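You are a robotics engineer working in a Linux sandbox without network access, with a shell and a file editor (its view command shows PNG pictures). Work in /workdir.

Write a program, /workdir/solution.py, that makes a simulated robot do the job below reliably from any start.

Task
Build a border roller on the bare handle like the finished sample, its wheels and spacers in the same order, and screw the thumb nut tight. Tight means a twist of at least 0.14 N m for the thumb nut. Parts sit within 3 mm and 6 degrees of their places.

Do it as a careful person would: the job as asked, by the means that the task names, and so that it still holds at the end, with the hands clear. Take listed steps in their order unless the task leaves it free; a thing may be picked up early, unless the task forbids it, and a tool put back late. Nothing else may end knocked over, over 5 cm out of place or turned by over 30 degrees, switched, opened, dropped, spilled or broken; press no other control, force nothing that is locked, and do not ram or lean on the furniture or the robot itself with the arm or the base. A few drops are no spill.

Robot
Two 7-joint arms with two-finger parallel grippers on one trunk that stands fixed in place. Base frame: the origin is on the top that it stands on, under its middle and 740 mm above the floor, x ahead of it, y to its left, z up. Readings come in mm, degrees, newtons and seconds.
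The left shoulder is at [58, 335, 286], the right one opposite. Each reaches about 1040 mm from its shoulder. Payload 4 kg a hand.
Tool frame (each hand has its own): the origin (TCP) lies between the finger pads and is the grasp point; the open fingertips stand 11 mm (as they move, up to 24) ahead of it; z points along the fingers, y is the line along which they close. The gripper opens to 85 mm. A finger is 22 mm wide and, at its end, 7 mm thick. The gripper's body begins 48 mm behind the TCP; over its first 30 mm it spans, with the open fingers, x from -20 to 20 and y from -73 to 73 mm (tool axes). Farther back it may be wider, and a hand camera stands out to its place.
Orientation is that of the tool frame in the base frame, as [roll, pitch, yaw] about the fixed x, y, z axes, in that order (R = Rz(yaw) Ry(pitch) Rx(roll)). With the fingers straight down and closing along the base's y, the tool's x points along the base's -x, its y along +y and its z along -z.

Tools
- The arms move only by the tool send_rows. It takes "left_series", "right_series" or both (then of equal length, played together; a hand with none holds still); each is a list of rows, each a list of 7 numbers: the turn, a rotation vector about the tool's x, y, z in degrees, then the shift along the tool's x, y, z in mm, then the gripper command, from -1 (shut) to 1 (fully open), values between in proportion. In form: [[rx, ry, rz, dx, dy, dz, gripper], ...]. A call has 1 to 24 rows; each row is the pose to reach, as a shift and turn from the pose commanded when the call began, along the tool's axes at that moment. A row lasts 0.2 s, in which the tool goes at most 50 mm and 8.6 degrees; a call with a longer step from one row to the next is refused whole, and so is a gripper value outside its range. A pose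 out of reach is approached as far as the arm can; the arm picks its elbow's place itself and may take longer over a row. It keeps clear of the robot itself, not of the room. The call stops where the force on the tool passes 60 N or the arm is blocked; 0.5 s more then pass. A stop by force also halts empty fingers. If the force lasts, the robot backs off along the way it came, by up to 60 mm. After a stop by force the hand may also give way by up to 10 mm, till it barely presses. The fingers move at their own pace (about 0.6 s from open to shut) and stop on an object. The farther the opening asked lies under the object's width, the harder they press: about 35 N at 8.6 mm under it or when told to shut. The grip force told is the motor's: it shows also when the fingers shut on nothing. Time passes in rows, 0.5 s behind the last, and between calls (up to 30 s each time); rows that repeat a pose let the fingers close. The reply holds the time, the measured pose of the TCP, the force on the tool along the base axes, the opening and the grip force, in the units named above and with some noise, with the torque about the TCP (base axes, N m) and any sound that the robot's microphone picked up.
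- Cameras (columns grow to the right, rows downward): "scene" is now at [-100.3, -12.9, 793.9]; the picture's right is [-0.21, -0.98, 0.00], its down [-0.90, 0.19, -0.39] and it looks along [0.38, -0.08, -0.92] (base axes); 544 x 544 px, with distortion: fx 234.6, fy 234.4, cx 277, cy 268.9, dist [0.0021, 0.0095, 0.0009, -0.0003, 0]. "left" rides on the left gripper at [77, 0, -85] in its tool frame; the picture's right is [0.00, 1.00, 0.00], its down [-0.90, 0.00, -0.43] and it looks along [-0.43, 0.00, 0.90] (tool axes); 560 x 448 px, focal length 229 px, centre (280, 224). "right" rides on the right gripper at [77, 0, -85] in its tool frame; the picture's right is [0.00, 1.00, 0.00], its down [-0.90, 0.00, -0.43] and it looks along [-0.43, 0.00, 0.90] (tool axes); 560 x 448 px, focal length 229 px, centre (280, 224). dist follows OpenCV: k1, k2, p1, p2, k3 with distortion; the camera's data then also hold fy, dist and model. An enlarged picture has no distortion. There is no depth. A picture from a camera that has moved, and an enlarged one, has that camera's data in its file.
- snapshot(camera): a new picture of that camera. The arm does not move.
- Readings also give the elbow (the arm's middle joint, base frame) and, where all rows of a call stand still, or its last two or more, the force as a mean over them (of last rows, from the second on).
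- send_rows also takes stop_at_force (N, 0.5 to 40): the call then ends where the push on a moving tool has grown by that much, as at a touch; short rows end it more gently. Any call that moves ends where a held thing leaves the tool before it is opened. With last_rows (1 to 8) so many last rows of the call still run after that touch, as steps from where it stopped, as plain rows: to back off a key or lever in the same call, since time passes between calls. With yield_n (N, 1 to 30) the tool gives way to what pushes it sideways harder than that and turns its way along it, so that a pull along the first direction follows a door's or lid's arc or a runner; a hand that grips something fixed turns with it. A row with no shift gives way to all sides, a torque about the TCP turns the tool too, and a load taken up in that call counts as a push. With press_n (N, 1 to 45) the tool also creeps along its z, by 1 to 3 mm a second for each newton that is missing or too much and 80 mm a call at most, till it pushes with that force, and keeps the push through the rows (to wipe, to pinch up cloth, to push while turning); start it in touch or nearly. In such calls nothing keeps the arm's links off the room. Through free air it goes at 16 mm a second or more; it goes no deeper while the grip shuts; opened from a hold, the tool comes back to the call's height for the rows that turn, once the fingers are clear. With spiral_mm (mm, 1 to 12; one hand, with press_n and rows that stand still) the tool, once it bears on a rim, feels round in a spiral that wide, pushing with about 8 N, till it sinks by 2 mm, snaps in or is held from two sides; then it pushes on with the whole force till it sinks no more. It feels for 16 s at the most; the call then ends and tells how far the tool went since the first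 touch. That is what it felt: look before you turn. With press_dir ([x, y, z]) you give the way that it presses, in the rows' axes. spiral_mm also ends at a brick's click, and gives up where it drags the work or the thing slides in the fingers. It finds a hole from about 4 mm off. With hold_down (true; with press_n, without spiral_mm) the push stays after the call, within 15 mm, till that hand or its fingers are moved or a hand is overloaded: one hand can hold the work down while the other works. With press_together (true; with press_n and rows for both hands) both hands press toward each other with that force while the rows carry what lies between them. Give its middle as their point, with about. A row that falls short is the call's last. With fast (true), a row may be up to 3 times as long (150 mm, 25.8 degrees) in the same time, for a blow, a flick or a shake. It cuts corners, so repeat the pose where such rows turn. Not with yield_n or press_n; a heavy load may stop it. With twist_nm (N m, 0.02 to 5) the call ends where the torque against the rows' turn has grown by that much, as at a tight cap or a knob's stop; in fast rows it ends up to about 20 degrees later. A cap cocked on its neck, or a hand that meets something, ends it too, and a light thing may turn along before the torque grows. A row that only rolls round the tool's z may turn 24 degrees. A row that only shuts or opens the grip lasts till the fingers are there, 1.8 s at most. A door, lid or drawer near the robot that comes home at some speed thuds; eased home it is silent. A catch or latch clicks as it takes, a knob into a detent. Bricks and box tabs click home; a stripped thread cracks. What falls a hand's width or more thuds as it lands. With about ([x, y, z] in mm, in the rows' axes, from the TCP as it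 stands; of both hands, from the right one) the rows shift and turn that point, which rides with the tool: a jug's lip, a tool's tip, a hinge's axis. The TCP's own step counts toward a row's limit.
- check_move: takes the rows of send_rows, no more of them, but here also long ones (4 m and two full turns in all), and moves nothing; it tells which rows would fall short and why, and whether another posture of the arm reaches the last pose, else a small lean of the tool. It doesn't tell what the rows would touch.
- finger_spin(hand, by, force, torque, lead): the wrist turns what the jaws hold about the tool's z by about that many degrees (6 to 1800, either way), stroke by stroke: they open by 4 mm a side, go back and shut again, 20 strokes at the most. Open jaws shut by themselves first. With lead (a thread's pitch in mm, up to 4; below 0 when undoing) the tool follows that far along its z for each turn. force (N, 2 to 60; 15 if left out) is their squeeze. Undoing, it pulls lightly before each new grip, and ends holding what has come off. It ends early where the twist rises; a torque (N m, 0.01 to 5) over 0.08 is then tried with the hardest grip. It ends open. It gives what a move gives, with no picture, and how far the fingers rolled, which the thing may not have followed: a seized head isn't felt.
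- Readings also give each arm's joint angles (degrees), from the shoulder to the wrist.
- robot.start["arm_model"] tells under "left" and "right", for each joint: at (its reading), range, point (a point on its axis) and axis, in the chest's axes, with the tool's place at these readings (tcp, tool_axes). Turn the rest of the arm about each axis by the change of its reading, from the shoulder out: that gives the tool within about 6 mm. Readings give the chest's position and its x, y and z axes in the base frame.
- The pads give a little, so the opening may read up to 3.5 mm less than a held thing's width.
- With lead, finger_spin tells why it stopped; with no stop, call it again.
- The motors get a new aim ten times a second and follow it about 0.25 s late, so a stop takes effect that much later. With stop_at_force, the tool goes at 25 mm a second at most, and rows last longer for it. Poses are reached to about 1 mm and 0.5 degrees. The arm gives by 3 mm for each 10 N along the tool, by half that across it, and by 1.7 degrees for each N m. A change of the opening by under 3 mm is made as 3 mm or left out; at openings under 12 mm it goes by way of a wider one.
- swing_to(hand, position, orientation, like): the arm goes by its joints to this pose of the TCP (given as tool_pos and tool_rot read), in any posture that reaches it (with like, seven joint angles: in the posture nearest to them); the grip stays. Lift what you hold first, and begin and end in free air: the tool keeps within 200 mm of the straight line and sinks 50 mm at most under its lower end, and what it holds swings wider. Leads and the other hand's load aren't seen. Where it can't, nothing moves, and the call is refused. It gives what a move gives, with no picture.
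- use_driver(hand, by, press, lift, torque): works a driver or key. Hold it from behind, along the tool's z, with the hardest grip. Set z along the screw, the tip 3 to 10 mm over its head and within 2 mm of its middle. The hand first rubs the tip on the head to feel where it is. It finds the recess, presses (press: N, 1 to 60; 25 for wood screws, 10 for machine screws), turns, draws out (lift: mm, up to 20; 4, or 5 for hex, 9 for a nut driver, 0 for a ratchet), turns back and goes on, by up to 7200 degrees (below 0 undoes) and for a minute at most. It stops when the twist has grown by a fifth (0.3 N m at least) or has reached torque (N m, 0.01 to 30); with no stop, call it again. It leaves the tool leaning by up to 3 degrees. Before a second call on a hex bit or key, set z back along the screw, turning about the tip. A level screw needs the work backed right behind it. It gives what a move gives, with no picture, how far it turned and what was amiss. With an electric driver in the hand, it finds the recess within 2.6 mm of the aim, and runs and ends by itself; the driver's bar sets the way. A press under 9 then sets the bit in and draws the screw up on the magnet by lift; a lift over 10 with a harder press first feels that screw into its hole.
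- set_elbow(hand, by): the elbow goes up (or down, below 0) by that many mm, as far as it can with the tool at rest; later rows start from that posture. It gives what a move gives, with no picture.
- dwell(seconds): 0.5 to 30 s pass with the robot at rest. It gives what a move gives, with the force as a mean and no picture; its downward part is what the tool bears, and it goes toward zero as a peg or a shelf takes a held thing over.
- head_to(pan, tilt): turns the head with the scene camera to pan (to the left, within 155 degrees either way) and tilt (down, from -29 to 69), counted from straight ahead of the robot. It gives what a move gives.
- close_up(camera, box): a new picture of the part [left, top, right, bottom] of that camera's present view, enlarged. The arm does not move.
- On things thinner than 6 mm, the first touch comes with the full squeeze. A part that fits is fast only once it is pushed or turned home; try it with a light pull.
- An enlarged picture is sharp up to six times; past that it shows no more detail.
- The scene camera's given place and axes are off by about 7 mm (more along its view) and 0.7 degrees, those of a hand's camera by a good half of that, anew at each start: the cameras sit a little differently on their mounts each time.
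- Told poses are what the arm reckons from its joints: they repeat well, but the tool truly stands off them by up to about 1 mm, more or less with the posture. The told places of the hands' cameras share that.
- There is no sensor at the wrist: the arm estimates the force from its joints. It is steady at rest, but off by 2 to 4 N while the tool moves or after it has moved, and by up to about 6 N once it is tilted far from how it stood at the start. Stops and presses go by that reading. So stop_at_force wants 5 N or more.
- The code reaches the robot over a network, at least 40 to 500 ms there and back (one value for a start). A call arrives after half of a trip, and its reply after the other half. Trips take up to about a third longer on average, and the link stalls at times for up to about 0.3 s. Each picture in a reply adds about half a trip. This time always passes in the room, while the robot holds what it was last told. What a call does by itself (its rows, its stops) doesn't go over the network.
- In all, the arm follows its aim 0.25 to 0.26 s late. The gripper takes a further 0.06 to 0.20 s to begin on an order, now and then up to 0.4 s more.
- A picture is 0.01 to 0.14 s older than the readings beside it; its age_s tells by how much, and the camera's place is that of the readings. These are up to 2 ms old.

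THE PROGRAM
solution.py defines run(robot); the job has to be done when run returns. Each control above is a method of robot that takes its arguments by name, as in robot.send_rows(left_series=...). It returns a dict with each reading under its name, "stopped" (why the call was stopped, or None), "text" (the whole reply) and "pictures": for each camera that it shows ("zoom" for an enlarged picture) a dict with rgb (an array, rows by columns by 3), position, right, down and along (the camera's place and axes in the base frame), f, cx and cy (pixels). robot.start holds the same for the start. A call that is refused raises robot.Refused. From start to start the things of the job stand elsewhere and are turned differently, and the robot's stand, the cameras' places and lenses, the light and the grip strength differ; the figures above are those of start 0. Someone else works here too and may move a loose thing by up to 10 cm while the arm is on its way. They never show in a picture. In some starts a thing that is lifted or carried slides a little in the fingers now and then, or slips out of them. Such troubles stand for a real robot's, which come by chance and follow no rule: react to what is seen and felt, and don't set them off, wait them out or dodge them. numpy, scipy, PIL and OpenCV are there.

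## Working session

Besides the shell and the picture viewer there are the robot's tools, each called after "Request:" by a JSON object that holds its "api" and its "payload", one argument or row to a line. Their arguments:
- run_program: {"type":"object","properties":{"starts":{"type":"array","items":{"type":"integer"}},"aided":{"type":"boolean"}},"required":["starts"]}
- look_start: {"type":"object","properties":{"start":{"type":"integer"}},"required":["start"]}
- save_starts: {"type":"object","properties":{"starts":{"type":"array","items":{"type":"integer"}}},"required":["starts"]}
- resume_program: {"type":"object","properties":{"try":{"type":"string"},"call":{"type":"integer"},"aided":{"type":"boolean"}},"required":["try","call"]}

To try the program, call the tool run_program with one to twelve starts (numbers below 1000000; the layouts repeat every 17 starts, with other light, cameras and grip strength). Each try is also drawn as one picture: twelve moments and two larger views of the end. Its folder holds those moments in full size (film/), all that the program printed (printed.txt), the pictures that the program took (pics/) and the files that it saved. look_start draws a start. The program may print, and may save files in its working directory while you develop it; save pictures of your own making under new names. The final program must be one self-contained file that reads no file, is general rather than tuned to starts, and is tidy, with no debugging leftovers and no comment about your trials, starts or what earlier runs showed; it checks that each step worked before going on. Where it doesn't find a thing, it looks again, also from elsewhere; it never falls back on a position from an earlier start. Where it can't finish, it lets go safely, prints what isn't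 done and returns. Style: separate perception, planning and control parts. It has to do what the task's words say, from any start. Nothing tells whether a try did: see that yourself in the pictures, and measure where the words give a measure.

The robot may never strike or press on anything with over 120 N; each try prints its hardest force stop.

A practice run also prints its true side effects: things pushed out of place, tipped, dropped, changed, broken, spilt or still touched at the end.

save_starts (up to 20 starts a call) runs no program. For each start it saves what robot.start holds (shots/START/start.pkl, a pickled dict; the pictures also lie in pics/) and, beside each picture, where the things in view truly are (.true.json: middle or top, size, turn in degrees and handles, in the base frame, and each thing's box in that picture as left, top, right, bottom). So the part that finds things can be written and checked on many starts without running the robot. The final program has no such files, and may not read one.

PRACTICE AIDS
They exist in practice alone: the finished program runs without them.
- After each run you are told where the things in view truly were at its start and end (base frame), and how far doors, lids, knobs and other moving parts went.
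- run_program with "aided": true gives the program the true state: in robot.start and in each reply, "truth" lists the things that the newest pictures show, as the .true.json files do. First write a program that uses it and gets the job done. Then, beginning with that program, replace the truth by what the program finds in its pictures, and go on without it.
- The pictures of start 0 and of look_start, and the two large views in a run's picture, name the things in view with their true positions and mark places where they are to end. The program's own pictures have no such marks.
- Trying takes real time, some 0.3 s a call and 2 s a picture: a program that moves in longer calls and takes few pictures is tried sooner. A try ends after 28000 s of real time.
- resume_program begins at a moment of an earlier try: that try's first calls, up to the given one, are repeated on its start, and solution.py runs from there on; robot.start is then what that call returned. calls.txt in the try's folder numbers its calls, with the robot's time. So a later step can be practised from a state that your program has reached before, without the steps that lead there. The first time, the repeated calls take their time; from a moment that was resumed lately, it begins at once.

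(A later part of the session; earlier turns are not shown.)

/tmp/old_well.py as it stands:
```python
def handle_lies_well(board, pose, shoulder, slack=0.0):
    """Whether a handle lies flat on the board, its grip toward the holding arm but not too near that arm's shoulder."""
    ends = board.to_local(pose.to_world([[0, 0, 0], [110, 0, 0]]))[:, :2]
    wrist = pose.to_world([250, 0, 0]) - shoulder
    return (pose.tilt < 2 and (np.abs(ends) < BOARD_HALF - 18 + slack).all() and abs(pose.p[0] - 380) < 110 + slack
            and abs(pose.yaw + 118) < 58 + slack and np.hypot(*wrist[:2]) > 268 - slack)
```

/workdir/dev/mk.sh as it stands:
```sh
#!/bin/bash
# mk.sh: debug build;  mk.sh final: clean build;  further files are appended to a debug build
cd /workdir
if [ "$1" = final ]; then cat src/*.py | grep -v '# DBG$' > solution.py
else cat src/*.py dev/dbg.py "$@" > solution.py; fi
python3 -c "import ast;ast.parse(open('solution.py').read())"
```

View /workdir/dev/m.png

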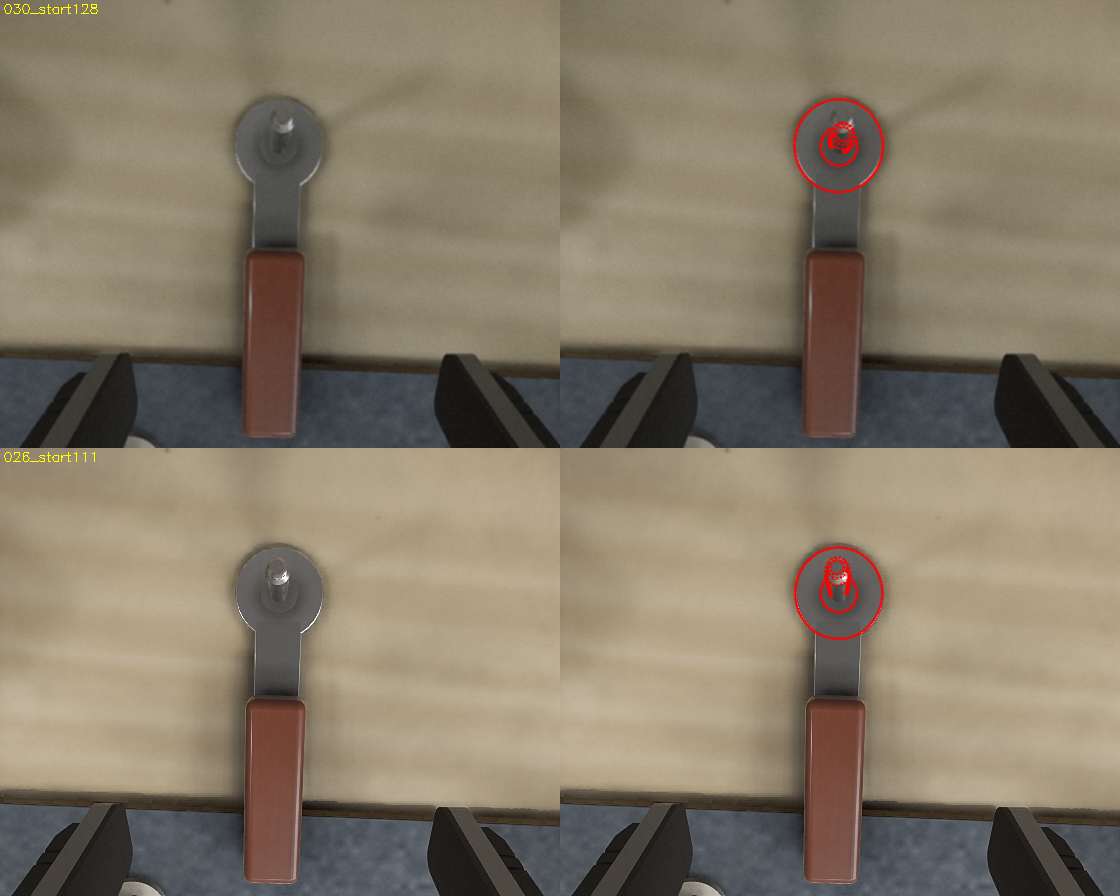

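```bash
cd /workdir && sed -i "s/st=re.search(r'stock .*/st=[s for s in re.findall(r'stock \\\\n((?:   .*\\\\n)*)',txt) if 'handle' in s][0]/" /tmp/r3.py && python3 /tmp/r3.py | tail -3 && dev/mk.sh && cp -r src /tmp/src_031
```

```text
9 | False 24 4.7 [393. 111.] -165 | False 24 4.7 [393. 111.] -165
10 | False 24 5.5 [294.  97.] -95 | False 24 5.5 [294.  97.] -95
11 | True 24 1.0 [329.  67.] -95 | True 24 1.0 [329.  67.] -95
```

Request:
{"api": "run_program", "payload": {
  "starts": [137,138,139,140,141,142,143,144,145,146,147,148]
}}

```text
start 137: the program ran to its end; ended at 658 s after 273 calls; force stops 0; side effects: none; picture: runs/031_start137/film.png
truly, at the start (base frame, mm): roller handle middle [343.0, 108.0, 54.0], turned -136.0 degrees; roller core middle [174.0, 92.0, 13.0], turned -129.0 degrees; pink pattern wheel middle [621.0, 228.0, 15.0], turned -169.0 degrees; black spacer middle [140.0, 32.0, 5.0], turned 104.0 degrees; green pattern wheel middle [219.0, -195.0, 15.0], turned 129.0 degrees; black spacer middle [553.0, 105.0, 13.0], turned 166.0 degrees; yellow pattern wheel middle [398.0, -64.0, 14.0], turned -117.0 degrees; end collar middle [81.0, -100.0, 13.0], turned 118.0 degrees; thumb nut middle [479.0, 50.0, 15.0], turned 12.0 degrees; sample roller middle [486.0, 267.0, 56.0], turned 45.0 degrees; green t-shirt middle [416.0, 422.0, 23.0], its own corners (two of the hem, then the upper outer ends) [[493.0, 373.0, 2.0], [485.0, 464.0, 15.0], [439.0, 523.0, 11.0], [369.0, 325.0, 1.0]], the middle of its top edge [364.0, 521.0, 14.0], 24% lying open; roller parts board middle [371.0, 67.0, 4.0], turned 45.0 degrees; lantern post middle [613.0, 542.0, 65.0], turned 45.0 degrees; lantern post middle [574.0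, 581.0, 65.0], turned 45.0 degrees; lantern post middle [653.0, 582.0, 65.0], turned 45.0 degrees; purple lantern panel middle [558.0, 637.0, 57.0], turned 45.0 degrees
truly, at the end (base frame, mm): roller handle middle [343.0, 110.0, 54.0], turned -137.0 degrees; pink pattern wheel middle [390.0, 154.0, 27.0], turned 173.0 degrees; green pattern wheel middle [390.0, 154.0, 50.0], turned 112.0 degrees; black spacer middle [390.0, 154.0, 38.0], turned 174.0 degrees; yellow pattern wheel middle [390.0, 154.0, 73.0], turned -127.0 degrees; end collar middle [390.0, 154.0, 85.0], turned 90.0 degrees; thumb nut middle [390.0, 154.0, 98.0], turned 12.0 degrees; green t-shirt middle [416.0, 422.0, 23.0], its own corners (two of the hem, then the upper outer ends) [[493.0, 373.0, 2.0], [485.0, 464.0, 15.0], [439.0, 523.0, 11.0], [369.0, 325.0, 1.0]], the middle of its top edge [364.0, 521.0, 14.0], 24% lying open; sample roller middle [485.0, 267.0, 56.0], turned 45.0 degrees; lantern post middle [574.0, 581.0, 65.0], turned 45.0 degrees; lantern post middle [613.0, 542.0, 65.0], turned 45.0 degrees; purple lantern panel middle [558.0, 637.0, 57.0], turned 45.0 degrees; green lantern panel middle [534.0, 661.0, 57.0], turned 45.0 degrees; purple lantern panel middle [510.0, 685.0, 57.0], turned 45.0 degrees; lantern post middle [614.0, 621.0, 65.0], turned 45.0 degrees; lantern post middle [653.0, 582.0, 65.0], turned 45.0 degrees
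Trying again: the end collar slipped out of the fingers.
The roller is built like the sample, and its thumb nut is tight.

start 138: the program ran to its end; ended at 632 s after 255 calls; force stops 0; side effects: none; picture: runs/031_start138/film.png
truly, at the start (base frame, mm): roller handle middle [342.0, 123.0, 54.0], turned 45.0 degrees; roller core middle [264.0, 2.0, 40.0], turned -10.0 degrees; pink pattern wheel middle [502.0, 113.0, 15.0], turned 45.0 degrees; black spacer middle [292.0, -111.0, 13.0], turned -5.0 degrees; green pattern wheel middle [130.0, -131.0, 15.0], turned -29.0 degrees; black spacer middle [634.0, 221.0, 13.0], turned -139.0 degrees; yellow pattern wheel middle [388.0, -40.0, 15.0], turned 129.0 degrees; end collar middle [176.0, -199.0, 13.0], turned -53.0 degrees; thumb nut middle [465.0, 64.0, 15.0], turned 155.0 degrees; sample roller middle [486.0, 267.0, 56.0], turned 45.0 degrees; green t-shirt middle [416.0, 422.0, 23.0], its own corners (two of the hem, then the upper outer ends) [[493.0, 373.0, 2.0], [485.0, 464.0, 15.0], [439.0, 523.0, 11.0], [369.0, 325.0, 1.0]], the middle of its top edge [364.0, 521.0, 14.0], 24% lying open; lantern post middle [613.0, 542.0, 65.0], turned 45.0 degrees; lantern post middle [574.0, 581.0, 65.0], turned 45.0 degrees; lantern post middle [653.0, 582.0, 65.0], turned 45.0 degrees; lantern post middle [614.0, 621.0, 65.0], turned 45.0 degrees; purple lantern panel middle [558.0, 637.0, 57.0], turned 45.0 degrees
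truly, at the end (base frame, mm): roller handle middle [355.0, 35.0, 54.0], turned -125.0 degrees; pink pattern wheel middle [392.0, 87.0, 27.0], turned 50.0 degrees; green pattern wheel middle [392.0, 87.0, 50.0], turned -10.0 degrees; black spacer middle [392.0, 87.0, 38.0], turned -130.0 degrees; yellow pattern wheel middle [392.0, 87.0, 73.0], turned 110.0 degrees; end collar middle [392.0, 87.0, 85.0], turned -53.0 degrees; thumb nut middle [392.0, 88.0, 98.0], turned 162.0 degrees; green t-shirt middle [416.0, 422.0, 23.0], its own corners (two of the hem, then the upper outer ends) [[493.0, 373.0, 2.0], [485.0, 464.0, 15.0], [439.0, 523.0, 11.0], [369.0, 325.0, 1.0]], the middle of its top edge [364.0, 521.0, 14.0], 24% lying open; sample roller middle [486.0, 267.0, 56.0], turned 45.0 degrees; lantern post middle [574.0, 581.0, 65.0], turned 45.0 degrees; lantern post middle [613.0, 542.0, 65.0], turned 45.0 degrees; purple lantern panel middle [558.0, 637.0, 57.0], turned 45.0 degrees; green lantern panel middle [534.0, 661.0, 57.0], turned 45.0 degrees; purple lantern panel middle [510.0, 685.0, 57.0], turned 45.0 degrees; lantern post middle [614.0, 621.0, 65.0], turned 45.0 degrees; lantern post middle [653.0, 582.0, 65.0], turned 45.0 degrees
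Trying again: the spacer slipped out of the fingers.
The roller is built like the sample, and its thumb nut is tight.

start 139: the program ran to its end; ended at 628 s after 241 calls; force stops 0; side effects: none; picture: runs/031_start139/film.png
truly, at the start (base frame, mm): roller handle middle [283.0, 87.0, 54.0], turned 39.0 degrees; roller core middle [131.0, 29.0, 32.0], turned -115.0 degrees; pink pattern wheel middle [532.0, 106.0, 15.0], turned 137.0 degrees; black spacer middle [33.0, -186.0, 5.0], turned 41.0 degrees; green pattern wheel middle [170.0, -112.0, 15.0], turned 173.0 degrees; black spacer middle [546.0, 225.0, 13.0], turned 179.0 degrees; yellow pattern wheel middle [364.0, -83.0, 15.0], turned 31.0 degrees; end collar middle [109.0, -223.0, 9.0], turned -64.0 degrees; thumb nut middle [462.0, -7.0, 9.0], turned -98.0 degrees; sample roller middle [450.0, 231.0, 56.0], turned 45.0 degrees; green t-shirt middle [381.0, 386.0, 23.0], its own corners (two of the hem, then the upper outer ends) [[458.0, 337.0, 2.0], [450.0, 429.0, 15.0], [404.0, 488.0, 11.0], [334.0, 290.0, 1.0]], the middle of its top edge [328.0, 485.0, 14.0], 24% lying open; roller parts board middle [336.0, 32.0, 4.0], turned 45.0 degrees; lantern post middle [578.0, 507.0, 65.0], turned 45.0 degrees; lantern post middle [539.0, 546.0, 65.0], turned 45.0 degrees; lantern post middle [617.0, 547.0, 65.0], turned 45.0 degrees; lantern post middle [578.0, 586.0, 65.0], turned 45.0 degrees
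truly, at the end (base frame, mm): roller handle middle [286.0, 15.0, 54.0], turned -155.0 degrees; pink pattern wheel middle [344.0, 42.0, 27.0], turned 124.0 degrees; green pattern wheel middle [345.0, 42.0, 50.0], turned -176.0 degrees; black spacer middle [344.0, 42.0, 61.0], turned -177.0 degrees; yellow pattern wheel middle [345.0, 42.0, 73.0], turned 4.0 degrees; end collar middle [344.0, 42.0, 85.0], turned -76.0 degrees; thumb nut middle [344.0, 42.0, 98.0], turned -107.0 degrees; green t-shirt middle [381.0, 386.0, 23.0], its own corners (two of the hem, then the upper outer ends) [[458.0, 337.0, 2.0], [450.0, 429.0, 15.0], [404.0, 488.0, 11.0], [334.0, 290.0, 1.0]], the middle of its top edge [328.0, 485.0, 14.0], 24% lying open; lantern post middle [539.0, 546.0, 65.0], turned 45.0 degrees; lantern post middle [578.0, 507.0, 65.0], turned 45.0 degrees; sample roller middle [450.0, 231.0, 56.0], turned 45.0 degrees; purple lantern panel middle [523.0, 602.0, 57.0], turned 45.0 degrees; green lantern panel middle [499.0, 626.0, 57.0], turned 45.0 degrees; lantern post middle [578.0, 586.0, 65.0], turned 45.0 degrees; purple lantern panel middle [475.0, 650.0, 57.0], turned 45.0 degrees; lantern post middle [617.0, 547.0, 65.0], turned 45.0 degrees
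The roller is built like the sample, and its thumb nut is tight.

start 140: the program ran to its end; ended at 550 s after 231 calls; force stops 0; side effects: none; picture: runs/031_start140/film.png
truly, at the start (base frame, mm): roller handle middle [361.0, 64.0, 54.0], turned -145.0 degrees; roller core middle [198.0, 34.0, 40.0], turned 110.0 degrees; pink pattern wheel middle [535.0, 88.0, 15.0], turned -173.0 degrees; black spacer middle [147.0, 7.0, 9.0], turned 132.0 degrees; green pattern wheel middle [211.0, -148.0, 15.0], turned 24.0 degrees; black spacer middle [597.0, 151.0, 13.0], turned 148.0 degrees; yellow pattern wheel middle [392.0, -56.0, 15.0], turned -57.0 degrees; end collar middle [100.0, -124.0, 13.0], turned 138.0 degrees; thumb nut middle [442.0, 53.0, 15.0], turned -135.0 degrees; sample roller middle [486.0, 267.0, 56.0], turned 45.0 degrees; roller parts board middle [371.0, 67.0, 4.0], turned 45.0 degrees; green t-shirt middle [416.0, 422.0, 23.0], its own corners (two of the hem, then the upper outer ends) [[493.0, 373.0, 2.0], [485.0, 464.0, 15.0], [439.0, 523.0, 11.0], [369.0, 325.0, 1.0]], the middle of its top edge [364.0, 521.0, 14.0], 24% lying open
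truly, at the end (base frame, mm): roller handle middle [361.0, 66.0, 54.0], turned -145.0 degrees; roller core middle [414.0, 102.0, 48.0], turned 111.0 degrees; pink pattern wheel middle [414.0, 102.0, 27.0], turned 171.0 degrees; green pattern wheel middle [414.0, 102.0, 50.0], turned 51.0 degrees; black spacer middle [414.0, 102.0, 61.0], turned 173.0 degrees; yellow pattern wheel middle [414.0, 102.0, 73.0], turned -69.0 degrees; end collar middle [413.0, 103.0, 85.0], turned 140.0 degrees; thumb nut middle [414.0, 103.0, 98.0], turned -123.0 degrees; green t-shirt middle [416.0, 422.0, 23.0], its own corners (two of the hem, then the upper outer ends) [[493.0, 373.0, 2.0], [485.0, 464.0, 15.0], [439.0, 523.0, 11.0], [369.0, 325.0, 1.0]], the middle of its top edge [364.0, 521.0, 14.0], 24% lying open; sample roller middle [486.0, 267.0, 56.0], turned 45.0 degrees; lantern post middle [574.0, 581.0, 65.0], turned 45.0 degrees; lantern post middle [613.0, 542.0, 65.0], turned 45.0 degrees; purple lantern panel middle [558.0, 637.0, 57.0], turned 45.0 degrees; green lantern panel middle [534.0, 661.0, 57.0], turned 45.0 degrees; purple lantern panel middle [510.0, 685.0, 57.0], turned 45.0 degrees; lantern post middle [614.0, 621.0, 65.0], turned 45.0 degrees
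The roller is built like the sample, and its thumb nut is tight.

start 141: the program ran to its end; ended at 789 s after 346 calls; force stops 0; side effects: none; picture: runs/031_start141/film.png
truly, at the start (base frame, mm): roller handle middle [260.0, 84.0, 54.0], turned -15.0 degrees; roller core middle [210.0, -61.0, 40.0], turned -1.0 degrees; pink pattern wheel middle [491.0, 177.0, 15.0], turned 130.0 degrees; black spacer middle [165.0, -112.0, 13.0], turned -108.0 degrees; green pattern wheel middle [153.0, -218.0, 15.0], turned -76.0 degrees; black spacer middle [590.0, 215.0, 13.0], turned -126.0 degrees; yellow pattern wheel middle [280.0, -98.0, 15.0], turned 133.0 degrees; end collar middle [97.0, -1.0, 5.0], turned 12.0 degrees; thumb nut middle [358.0, -117.0, 7.0], turned 42.0 degrees; sample roller middle [450.0, 231.0, 56.0], turned 45.0 degrees; roller parts board middle [336.0, 32.0, 4.0], turned 45.0 degrees; green t-shirt middle [381.0, 386.0, 23.0], its own corners (two of the hem, then the upper outer ends) [[458.0, 337.0, 2.0], [450.0, 429.0, 15.0], [404.0, 488.0, 11.0], [334.0, 290.0, 1.0]], the middle of its top edge [328.0, 485.0, 14.0], 24% lying open
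truly, at the end (base frame, mm): roller handle middle [291.0, 39.0, 54.0], turned -166.0 degrees; roller core middle [353.0, 55.0, 48.0], turned -11.0 degrees; pink pattern wheel middle [353.0, 55.0, 27.0], turned 109.0 degrees; green pattern wheel middle [353.0, 55.0, 50.0], turned -72.0 degrees; black spacer middle [354.0, 55.0, 38.0], turned -131.0 degrees; yellow pattern wheel middle [354.0, 55.0, 73.0], turned 108.0 degrees; end collar middle [353.0, 55.0, 85.0], turned 11.0 degrees; thumb nut middle [353.0, 55.0, 98.0], turned -71.0 degrees; green t-shirt middle [381.0, 386.0, 23.0], its own corners (two of the hem, then the upper outer ends) [[458.0, 337.0, 2.0], [450.0, 429.0, 15.0], [404.0, 488.0, 11.0], [334.0, 290.0, 1.0]], the middle of its top edge [328.0, 485.0, 14.0], 24% lying open; lantern post middle [539.0, 546.0, 65.0], turned 45.0 degrees; lantern post middle [578.0, 507.0, 65.0], turned 45.0 degrees; sample roller middle [450.0, 231.0, 56.0], turned 45.0 degrees; purple lantern panel middle [523.0, 602.0, 57.0], turned 45.0 degrees; green lantern panel middle [499.0, 626.0, 57.0], turned 45.0 degrees; lantern post middle [578.0, 586.0, 65.0], turned 45.0 degrees; purple lantern panel middle [475.0, 650.0, 57.0], turned 45.0 degrees
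Trying again: the handle slipped out of the fingers.
Trying again: the fingers missed the spacer.
Trying again: the thumb nut is not on the axle.
The roller is built like the sample, and its thumb nut is tight.

start 142: the program ran to its end; ended at 533 s after 220 calls; force stops 0; side effects: none; picture: runs/031_start142/film.png
truly, at the start (base frame, mm): roller handle middle [317.0, 107.0, 54.0], turned -147.0 degrees; roller core middle [367.0, 39.0, 40.0], turned 118.0 degrees; pink pattern wheel middle [582.0, 258.0, 15.0], turned -137.0 degrees; black spacer middle [134.0, -28.0, 13.0], turned -98.0 degrees; green pattern wheel middle [243.0, -163.0, 15.0], turned -122.0 degrees; black spacer middle [592.0, 159.0, 13.0], turned -32.0 degrees; yellow pattern wheel middle [172.0, 89.0, 7.0], turned 67.0 degrees; end collar middle [123.0, -200.0, 5.0], turned 147.0 degrees; thumb nut middle [448.0, 88.0, 15.0], turned -148.0 degrees; sample roller middle [486.0, 267.0, 56.0], turned 45.0 degrees; green t-shirt middle [416.0, 421.0, 23.0], its own corners (two of the hem, then the upper outer ends) [[493.0, 372.0, 2.0], [485.0, 464.0, 15.0], [439.0, 523.0, 11.0], [369.0, 325.0, 1.0]], the middle of its top edge [364.0, 520.0, 14.0], 24% lying open; roller parts board middle [371.0, 67.0, 4.0], turned 45.0 degrees; lantern post middle [613.0, 542.0, 65.0], turned 45.0 degrees; lantern post middle [574.0, 581.0, 65.0], turned 45.0 degrees; purple lantern panel middle [558.0, 637.0, 57.0], turned 45.0 degrees; lantern post middle [614.0, 621.0, 65.0], turned 45.0 degrees
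truly, at the end (base frame, mm): roller handle middle [319.0, 106.0, 54.0], turned -148.0 degrees; roller core middle [373.0, 140.0, 48.0], turned 107.0 degrees; pink pattern wheel middle [373.0, 140.0, 27.0], turned -133.0 degrees; green pattern wheel middle [373.0, 140.0, 50.0], turned -132.0 degrees; black spacer middle [373.0, 140.0, 38.0], turned -13.0 degrees; yellow pattern wheel middle [373.0, 140.0, 73.0], turned 47.0 degrees; end collar middle [373.0, 140.0, 85.0], turned 151.0 degrees; thumb nut middle [373.0, 140.0, 98.0], turned -158.0 degrees; green t-shirt middle [416.0, 421.0, 23.0], its own corners (two of the hem, then the upper outer ends) [[493.0, 372.0, 2.0], [485.0, 464.0, 15.0], [439.0, 523.0, 11.0], [369.0, 325.0, 1.0]], the middle of its top edge [364.0, 520.0, 14.0], 24% lying open; sample roller middle [486.0, 266.0, 56.0], turned 45.0 degrees; lantern post middle [574.0, 581.0, 65.0], turned 45.0 degrees; lantern post middle [613.0, 542.0, 65.0], turned 45.0 degrees; purple lantern panel middle [558.0, 637.0, 57.0], turned 45.0 degrees; green lantern panel middle [534.0, 661.0, 57.0], turned 45.0 degrees; purple lantern panel middle [510.0, 685.0, 57.0], turned 45.0 degrees; lantern post middle [614.0, 621.0, 65.0], turned 45.0 degrees
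The roller is built like the sample, and its thumb nut is tight.

start 143: the program ran to its end; ended at 619 s after 256 calls; force stops 0; side effects: none; picture: runs/031_start143/film.png
truly, at the start (base frame, mm): roller handle middle [303.0, 58.0, 54.0], turned 139.0 degrees; roller core middle [423.0, -4.0, 40.0], turned 171.0 degrees; pink pattern wheel middle [502.0, 113.0, 15.0], turned 45.0 degrees; black spacer middle [145.0, -6.0, 11.0], turned -132.0 degrees; green pattern wheel middle [189.0, -226.0, 14.0], turned -179.0 degrees; black spacer middle [603.0, 148.0, 12.0], turned 180.0 degrees; yellow pattern wheel middle [237.0, 12.0, 15.0], turned -2.0 degrees; end collar middle [201.0, -92.0, 13.0], turned -76.0 degrees; thumb nut middle [407.0, 81.0, 15.0], turned 150.0 degrees; sample roller middle [486.0, 267.0, 56.0], turned 45.0 degrees; green t-shirt middle [416.0, 421.0, 23.0], its own corners (two of the hem, then the upper outer ends) [[493.0, 372.0, 2.0], [485.0, 464.0, 15.0], [439.0, 523.0, 11.0], [369.0, 325.0, 1.0]], the middle of its top edge [364.0, 520.0, 14.0], 24% lying open; roller parts board middle [371.0, 67.0, 4.0], turned 45.0 degrees
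truly, at the end (base frame, mm): roller handle middle [321.0, -1.0, 54.0], turned -94.0 degrees; roller core middle [325.0, 64.0, 48.0], turned 171.0 degrees; pink pattern wheel middle [325.0, 63.0, 27.0], turned 51.0 degrees; green pattern wheel middle [326.0, 64.0, 50.0], turned 171.0 degrees; black spacer middle [325.0, 63.0, 38.0], turned 171.0 degrees; yellow pattern wheel middle [325.0, 63.0, 73.0], turned -9.0 degrees; end collar middle [325.0, 64.0, 85.0], turned -78.0 degrees; thumb nut middle [325.0, 63.0, 98.0], turned 150.0 degrees; green t-shirt middle [416.0, 421.0, 23.0], its own corners (two of the hem, then the upper outer ends) [[493.0, 372.0, 2.0], [485.0, 464.0, 15.0], [439.0, 523.0, 11.0], [369.0, 325.0, 1.0]], the middle of its top edge [364.0, 520.0, 14.0], 24% lying open; sample roller middle [485.0, 266.0, 56.0], turned 45.0 degrees; lantern post middle [574.0, 581.0, 65.0], turned 45.0 degrees; lantern post middle [613.0, 542.0, 65.0], turned 45.0 degrees; purple lantern panel middle [558.0, 637.0, 57.0], turned 45.0 degrees; green lantern panel middle [534.0, 661.0, 57.0], turned 45.0 degrees; purple lantern panel middle [510.0, 685.0, 57.0], turned 45.0 degrees; lantern post middle [614.0, 621.0, 65.0], turned 45.0 degrees
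Trying again: the thumb nut slipped out of the fingers.
The roller is built like the sample, and its thumb nut is tight.

start 144: the program ran to its end; ended at 668 s after 235 calls; force stops 0; side effects: none; picture: runs/031_start144/film.png
truly, at the start (base frame, mm): roller handle middle [217.0, 79.0, 53.0], turned 155.0 degrees; roller core middle [407.0, -7.0, 40.0], turned 87.0 degrees; pink pattern wheel middle [509.0, 119.0, 15.0], turned -70.0 degrees; black spacer middle [212.0, -43.0, 13.0], turned 22.0 degrees; green pattern wheel middle [122.0, -9.0, 12.0], turned -126.0 degrees; black spacer middle [609.0, 215.0, 13.0], turned 131.0 degrees; yellow pattern wheel middle [287.0, -125.0, 15.0], turned -35.0 degrees; end collar middle [131.0, -125.0, 13.0], turned -88.0 degrees; thumb nut middle [635.0, 164.0, 15.0], turned 115.0 degrees; sample roller middle [489.0, 253.0, 56.0], turned 43.0 degrees; green t-shirt middle [416.0, 421.0, 23.0], its own corners (two of the hem, then the upper outer ends) [[493.0, 372.0, 2.0], [485.0, 464.0, 15.0], [439.0, 523.0, 11.0], [369.0, 325.0, 1.0]], the middle of its top edge [364.0, 520.0, 14.0], 24% lying open; roller parts board middle [367.0, 58.0, 4.0], turned 43.0 degrees; lantern post middle [613.0, 542.0, 65.0], turned 45.0 degrees; lantern post middle [574.0, 581.0, 65.0], turned 45.0 degrees; lantern post middle [653.0, 582.0, 65.0], turned 45.0 degrees; lantern post middle [614.0, 621.0, 65.0], turned 45.0 degrees
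truly, at the end (base frame, mm): roller handle middle [305.0, 76.0, 54.0], turned -155.0 degrees; roller core middle [362.0, 103.0, 48.0], turned 86.0 degrees; pink pattern wheel middle [362.0, 103.0, 27.0], turned -92.0 degrees; green pattern wheel middle [363.0, 103.0, 50.0], turned -95.0 degrees; black spacer middle [363.0, 103.0, 38.0], turned 146.0 degrees; yellow pattern wheel middle [362.0, 103.0, 73.0], turned -34.0 degrees; end collar middle [362.0, 103.0, 85.0], turned -97.0 degrees; thumb nut middle [363.0, 103.0, 98.0], turned 115.0 degrees; green t-shirt middle [416.0, 421.0, 23.0], its own corners (two of the hem, then the upper outer ends) [[493.0, 372.0, 2.0], [485.0, 464.0, 15.0], [439.0, 523.0, 11.0], [369.0, 325.0, 1.0]], the middle of its top edge [364.0, 520.0, 14.0], 24% lying open; sample roller middle [489.0, 252.0, 56.0], turned 43.0 degrees; lantern post middle [574.0, 581.0, 65.0], turned 45.0 degrees; lantern post middle [613.0, 542.0, 65.0], turned 45.0 degrees; purple lantern panel middle [558.0, 637.0, 57.0], turned 45.0 degrees; green lantern panel middle [534.0, 661.0, 57.0], turned 45.0 degrees; purple lantern panel middle [510.0, 685.0, 57.0], turned 45.0 degrees; lantern post middle [614.0, 621.0, 65.0], turned 45.0 degrees
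The roller is built like the sample, and its thumb nut is tight.

start 145: the program ran to its end; ended at 875 s after 315 calls; force stops 0; side effects: none; picture: runs/031_start145/film.png
truly, at the start (base frame, mm): roller handle middle [213.0, 138.0, 51.0], turned -44.0 degrees; roller core middle [242.0, -3.0, 40.0], turned -140.0 degrees; pink pattern wheel middle [638.0, 200.0, 15.0], turned -155.0 degrees; black spacer middle [187.0, -172.0, 13.0], turned 172.0 degrees; green pattern wheel middle [67.0, -149.0, 7.0], turned -55.0 degrees; black spacer middle [478.0, 140.0, 13.0], turned 108.0 degrees; yellow pattern wheel middle [341.0, -18.0, 15.0], turned -15.0 degrees; end collar middle [267.0, -84.0, 13.0], turned 55.0 degrees; thumb nut middle [509.0, 46.0, 11.0], turned -73.0 degrees; sample roller middle [486.0, 267.0, 56.0], turned 45.0 degrees; green t-shirt middle [416.0, 422.0, 23.0], its own corners (two of the hem, then the upper outer ends) [[493.0, 373.0, 2.0], [485.0, 464.0, 15.0], [439.0, 523.0, 11.0], [369.0, 325.0, 1.0]], the middle of its top edge [364.0, 521.0, 14.0], 24% lying open; lantern post middle [613.0, 542.0, 65.0], turned 45.0 degrees; lantern post middle [574.0, 581.0, 65.0], turned 45.0 degrees; lantern post middle [653.0, 582.0, 65.0], turned 45.0 degrees; roller parts board middle [371.0, 67.0, 4.0], turned 45.0 degrees; lantern post middle [614.0, 621.0, 65.0], turned 45.0 degrees
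truly, at the end (base frame, mm): roller handle middle [336.0, 92.0, 54.0], turned -166.0 degrees; pink pattern wheel middle [399.0, 107.0, 27.0], turned -134.0 degrees; green pattern wheel middle [399.0, 107.0, 50.0], turned -74.0 degrees; black spacer middle [398.0, 107.0, 61.0], turned 107.0 degrees; yellow pattern wheel middle [398.0, 107.0, 73.0], turned -14.0 degrees; end collar middle [398.0, 107.0, 85.0], turned 53.0 degrees; thumb nut middle [398.0, 107.0, 98.0], turned -64.0 degrees; green t-shirt middle [416.0, 422.0, 23.0], its own corners (two of the hem, then the upper outer ends) [[493.0, 373.0, 2.0], [485.0, 464.0, 15.0], [439.0, 523.0, 11.0], [369.0, 325.0, 1.0]], the middle of its top edge [364.0, 521.0, 14.0], 24% lying open; sample roller middle [486.0, 267.0, 56.0], turned 45.0 degrees; lantern post middle [574.0, 581.0, 65.0], turned 45.0 degrees; lantern post middle [613.0, 542.0, 65.0], turned 45.0 degrees; purple lantern panel middle [558.0, 637.0, 57.0], turned 45.0 degrees; green lantern panel middle [534.0, 661.0, 57.0], turned 45.0 degrees; purple lantern panel middle [510.0, 685.0, 57.0], turned 45.0 degrees; lantern post middle [614.0, 621.0, 65.0], turned 45.0 degrees; lantern post middle [653.0, 582.0, 65.0], turned 45.0 degrees
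The roller is built like the sample, and its thumb nut is tight.

start 146: the program ran to its end; ended at 620 s after 239 calls; force stops 0; side effects: none; picture: runs/031_start146/film.png
truly, at the start (base frame, mm): roller handle middle [222.0, 106.0, 52.0], turned -24.0 degrees; roller core middle [117.0, 21.0, 32.0], turned -88.0 degrees; pink pattern wheel middle [467.0, 78.0, 15.0], turned 45.0 degrees; black spacer middle [145.0, -74.0, 13.0], turned 45.0 degrees; green pattern wheel middle [178.0, -146.0, 15.0], turned -62.0 degrees; black spacer middle [548.0, 130.0, 13.0], turned -117.0 degrees; yellow pattern wheel middle [363.0, -49.0, 15.0], turned 85.0 degrees; end collar middle [95.0, -207.0, 10.0], turned -110.0 degrees; thumb nut middle [375.0, 39.0, 15.0], turned 162.0 degrees; sample roller middle [450.0, 231.0, 56.0], turned 45.0 degrees; green t-shirt middle [381.0, 386.0, 23.0], its own corners (two of the hem, then the upper outer ends) [[458.0, 337.0, 2.0], [450.0, 429.0, 15.0], [404.0, 488.0, 11.0], [334.0, 290.0, 1.0]], the middle of its top edge [328.0, 485.0, 14.0], 24% lying open; roller parts board middle [336.0, 32.0, 4.0], turned 45.0 degrees; lantern post middle [578.0, 507.0, 65.0], turned 45.0 degrees; lantern post middle [539.0, 546.0, 65.0], turned 45.0 degrees
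truly, at the end (base frame, mm): roller handle middle [294.0, 51.0, 54.0], turned -105.0 degrees; pink pattern wheel middle [310.0, 113.0, 27.0], turned 28.0 degrees; green pattern wheel middle [310.0, 113.0, 50.0], turned -92.0 degrees; black spacer middle [310.0, 113.0, 38.0], turned -92.0 degrees; yellow pattern wheel middle [310.0, 113.0, 73.0], turned 88.0 degrees; end collar middle [310.0, 113.0, 85.0], turned -155.0 degrees; thumb nut middle [311.0, 113.0, 98.0], turned 164.0 degrees; green t-shirt middle [381.0, 386.0, 23.0], its own corners (two of the hem, then the upper outer ends) [[458.0, 337.0, 2.0], [450.0, 429.0, 15.0], [404.0, 488.0, 11.0], [334.0, 290.0, 1.0]], the middle of its top edge [328.0, 485.0, 14.0], 24% lying open; lantern post middle [539.0, 546.0, 65.0], turned 45.0 degrees; lantern post middle [578.0, 507.0, 65.0], turned 45.0 degrees; sample roller middle [450.0, 231.0, 56.0], turned 45.0 degrees; purple lantern panel middle [523.0, 602.0, 57.0], turned 45.0 degrees; green lantern panel middle [499.0, 626.0, 57.0], turned 45.0 degrees; lantern post middle [578.0, 586.0, 65.0], turned 45.0 degrees; purple lantern panel middle [475.0, 650.0, 57.0], turned 45.0 degrees; lantern post middle [617.0, 547.0, 65.0], turned 45.0 degrees
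The roller is built like the sample, and its thumb nut is tight.

start 147: the program ran to its end; ended at 639 s after 232 calls; force stops 0; side effects: none; picture: runs/031_start147/film.png
truly, at the start (base frame, mm): roller handle middle [273.0, 42.0, 54.0], turned -156.0 degrees; roller core middle [167.0, 69.0, 32.0], turned 114.0 degrees; pink pattern wheel middle [631.0, 242.0, 15.0], turned -13.0 degrees; black spacer middle [161.0, -81.0, 13.0], turned -166.0 degrees; green pattern wheel middle [204.0, -155.0, 15.0], turned -43.0 degrees; black spacer middle [486.0, 169.0, 13.0], turned 176.0 degrees; yellow pattern wheel middle [413.0, -28.0, 15.0], turned 96.0 degrees; end collar middle [78.0, -161.0, 5.0], turned 52.0 degrees; thumb nut middle [482.0, 76.0, 15.0], turned -30.0 degrees; sample roller middle [486.0, 267.0, 56.0], turned 45.0 degrees; green t-shirt middle [416.0, 421.0, 23.0], its own corners (two of the hem, then the upper outer ends) [[493.0, 372.0, 2.0], [485.0, 464.0, 15.0], [439.0, 523.0, 11.0], [369.0, 325.0, 1.0]], the middle of its top edge [364.0, 520.0, 14.0], 24% lying open; roller parts board middle [371.0, 67.0, 4.0], turned 45.0 degrees; lantern post middle [613.0, 542.0, 65.0], turned 45.0 degrees; lantern post middle [574.0, 581.0, 65.0], turned 45.0 degrees; lantern post middle [653.0, 582.0, 65.0], turned 45.0 degrees; lantern post middle [614.0, 621.0, 65.0], turned 45.0 degrees
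truly, at the end (base frame, mm): roller handle middle [322.0, 42.0, 54.0], turned -135.0 degrees; pink pattern wheel middle [368.0, 87.0, 27.0], turned -9.0 degrees; green pattern wheel middle [368.0, 88.0, 50.0], turned -8.0 degrees; black spacer middle [368.0, 87.0, 38.0], turned 170.0 degrees; yellow pattern wheel middle [368.0, 87.0, 73.0], turned 111.0 degrees; end collar middle [368.0, 87.0, 85.0], turned 54.0 degrees; thumb nut middle [368.0, 87.0, 98.0], turned -21.0 degrees; green t-shirt middle [416.0, 421.0, 23.0], its own corners (two of the hem, then the upper outer ends) [[493.0, 372.0, 2.0], [485.0, 464.0, 15.0], [439.0, 523.0, 11.0], [369.0, 325.0, 1.0]], the middle of its top edge [364.0, 520.0, 14.0], 24% lying open; sample roller middle [486.0, 266.0, 56.0], turned 45.0 degrees; lantern post middle [574.0, 581.0, 65.0], turned 45.0 degrees; lantern post middle [613.0, 542.0, 65.0], turned 45.0 degrees; purple lantern panel middle [558.0, 637.0, 57.0], turned 45.0 degrees; green lantern panel middle [534.0, 661.0, 57.0], turned 45.0 degrees; purple lantern panel middle [510.0, 685.0, 57.0], turned 45.0 degrees; lantern post middle [614.0, 621.0, 65.0], turned 45.0 degrees; lantern post middle [653.0, 582.0, 65.0], turned 45.0 degrees
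The roller is built like the sample, and its thumb nut is tight.

start 148: the program ran to its end; ended at 538 s after 221 calls; force stops 0; side effects: none; picture: runs/031_start148/film.png
truly, at the start (base frame, mm): roller handle middle [310.0, 48.0, 54.0], turned -130.0 degrees; roller core middle [404.0, -29.0, 40.0], turned 147.0 degrees; pink pattern wheel middle [599.0, 244.0, 15.0], turned 156.0 degrees; black spacer middle [107.0, -54.0, 13.0], turned 174.0 degrees; green pattern wheel middle [182.0, -175.0, 15.0], turned -180.0 degrees; black spacer middle [523.0, 144.0, 13.0], turned -178.0 degrees; yellow pattern wheel middle [337.0, -51.0, 15.0], turned -135.0 degrees; end collar middle [133.0, 17.0, 5.0], turned -107.0 degrees; thumb nut middle [511.0, 64.0, 15.0], turned -159.0 degrees; sample roller middle [486.0, 267.0, 56.0], turned 45.0 degrees; roller parts board middle [371.0, 67.0, 4.0], turned 45.0 degrees; green t-shirt middle [416.0, 422.0, 23.0], its own corners (two of the hem, then the upper outer ends) [[493.0, 373.0, 2.0], [485.0, 464.0, 15.0], [439.0, 523.0, 11.0], [369.0, 325.0, 1.0]], the middle of its top edge [364.0, 521.0, 14.0], 24% lying open
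truly, at the end (base frame, mm): roller handle middle [311.0, 48.0, 54.0], turned -130.0 degrees; roller core middle [353.0, 97.0, 48.0], turned 153.0 degrees; pink pattern wheel middle [352.0, 97.0, 27.0], turned 155.0 degrees; green pattern wheel middle [353.0, 97.0, 50.0], turned -147.0 degrees; black spacer middle [353.0, 97.0, 38.0], turned -148.0 degrees; yellow pattern wheel middle [353.0, 97.0, 73.0], turned -146.0 degrees; end collar middle [353.0, 97.0, 85.0], turned -103.0 degrees; thumb nut middle [352.0, 97.0, 98.0], turned -153.0 degrees; green t-shirt middle [416.0, 422.0, 23.0], its own corners (two of the hem, then the upper outer ends) [[493.0, 373.0, 2.0], [485.0, 464.0, 15.0], [439.0, 523.0, 11.0], [369.0, 325.0, 1.0]], the middle of its top edge [364.0, 521.0, 14.0], 24% lying open; sample roller middle [486.0, 266.0, 56.0], turned 45.0 degrees; lantern post middle [574.0, 581.0, 65.0], turned 45.0 degrees; lantern post middle [613.0, 542.0, 65.0], turned 45.0 degrees; purple lantern panel middle [558.0, 637.0, 57.0], turned 45.0 degrees; green lantern panel middle [534.0, 661.0, 57.0], turned 45.0 degrees; purple lantern panel middle [510.0, 685.0, 57.0], turned 45.0 degrees; lantern post middle [614.0, 621.0, 65.0], turned 45.0 degrees
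The roller is built like the sample, and its thumb nut is tight.
```

```bash
cd /workdir && ls && ls runs | tail -20 && wc -l src/*.py && cat dev/mk.sh && diff -r src /tmp/src_031 && echo same
```

```text
dev
pics
runs
shots
solution.py
src
start0
030_start129
030_start130
030_start131
030_start132
030_start133
030_start134
030_start135
030_start136
031_start137
031_start138
031_start139
031_start140
031_start141
031_start142
031_start143
031_start144
031_start145
031_start146
031_start147
031_start148
   21 src/00_head.py
  112 src/10_geometry.py
   93 src/20_shapes.py
  125 src/22_parts.py
  190 src/30_view.py
  297 src/32_things.py
   30 src/33_sample.py
   24 src/35_calib.py
  167 src/40_kinematics.py
  257 src/45_plans.py
  228 src/50_control.py
  552 src/60_job.py
 2096 total
#!/bin/bash
# mk.sh: debug build;  mk.sh final: clean build;  further files are appended to a debug build
cd /workdir
if [ "$1" = final ]; then cat src/*.py | grep -v '# DBG$' > solution.py
else cat src/*.py dev/dbg.py "$@" > solution.py; fi
python3 -c "import ast;ast.parse(open('solution.py').read())"
same
```

```bash
cd /workdir && cat runs/031_start141/printed.txt; wc -l runs/031_start141/log.txt; grep -n -i "nut" runs/031_start141/log.txt | cut -c1-220 | head -80
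```

```text
Trying again: the handle slipped out of the fingers.
Trying again: the fingers missed the spacer.
Trying again: the thumb nut is not on the axle.
The roller is built like the sample, and its thumb nut is tight.
529 runs/031_start141/log.txt
37:   thumb nut 0.85 [ 358.2 -116.7    7. ] t0 y12 [244.  206.5  75.5] 
70:   thumb nut 0.81 [ 358.9 -116.9    7. ] t0 y42 [178.5 147.5  49. ] 
196:   thumb nut 0.82 [ 359.3 -116.8    7. ] t0 y42 [171.  143.   46.5] 
372:seat thumb nut None
375:# 237 close_up left again thumb nut
376:again thumb nut (0.88, array([ 357.99, -116.34,    0.  ]), 0.0, 12.4)
379:# 239 close_up left again thumb nut
380:again thumb nut (0.91, array([ 358.5 , -116.26,    0.54]), 0.1, 12.5)
395:# 251 close_up left held thumb nut
399:nut above home [-0.41 -0.01  8.72]
404:# 257 close_up left held thumb nut
408:nut above home [-0.23  0.31  6.73]
415:seat thumb nut None
416:TROUBLE the thumb nut is not on the axle
433:   thumb nut 0.82 [400.5  49.3  15. ] t180 y39 [125.5 101.5  30. ]
438:seat thumb nut None
441:# 282 close_up left again thumb nut
442:again thumb nut (0.81, array([399.87,  50.68,  22.  ]), 180.0, 39.4)
445:# 284 close_up left again thumb nut
446:again thumb nut (0.81, array([400.11,  50.61,  22.01]), 180.0, 9.4)
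451:# 289 close_up left held thumb nut
462:# 297 close_up left again thumb nut
463:again thumb nut (0.81, array([512.12, 176.65,  22.46]), 90.1, -179.9)
466:# 299 close_up left again thumb nut
467:again thumb nut (0.86, array([511.55, 176.09,  22.33]), 89.9, -180.0)
472:# 304 close_up left held thumb nut
481:# 310 close_up left again thumb nut
482:again thumb nut (0.92, array([512.35, 165.38,   8.01]), 0.0, 149.4)
485:# 312 close_up left again thumb nut
486:again thumb nut (0.94, array([512.87, 165.94,   8.93]), 0.1, -0.5)
501:# 324 close_up left held thumb nut
505:nut above home [0.14 0.24 6.03]
512:seat thumb nut (0.89, array([0.38, 0.85, 3.14]), 0.5)
525:seat thumb nut (0.87, array([ 0.03,  0.09, -0.05]), 0.4)
```

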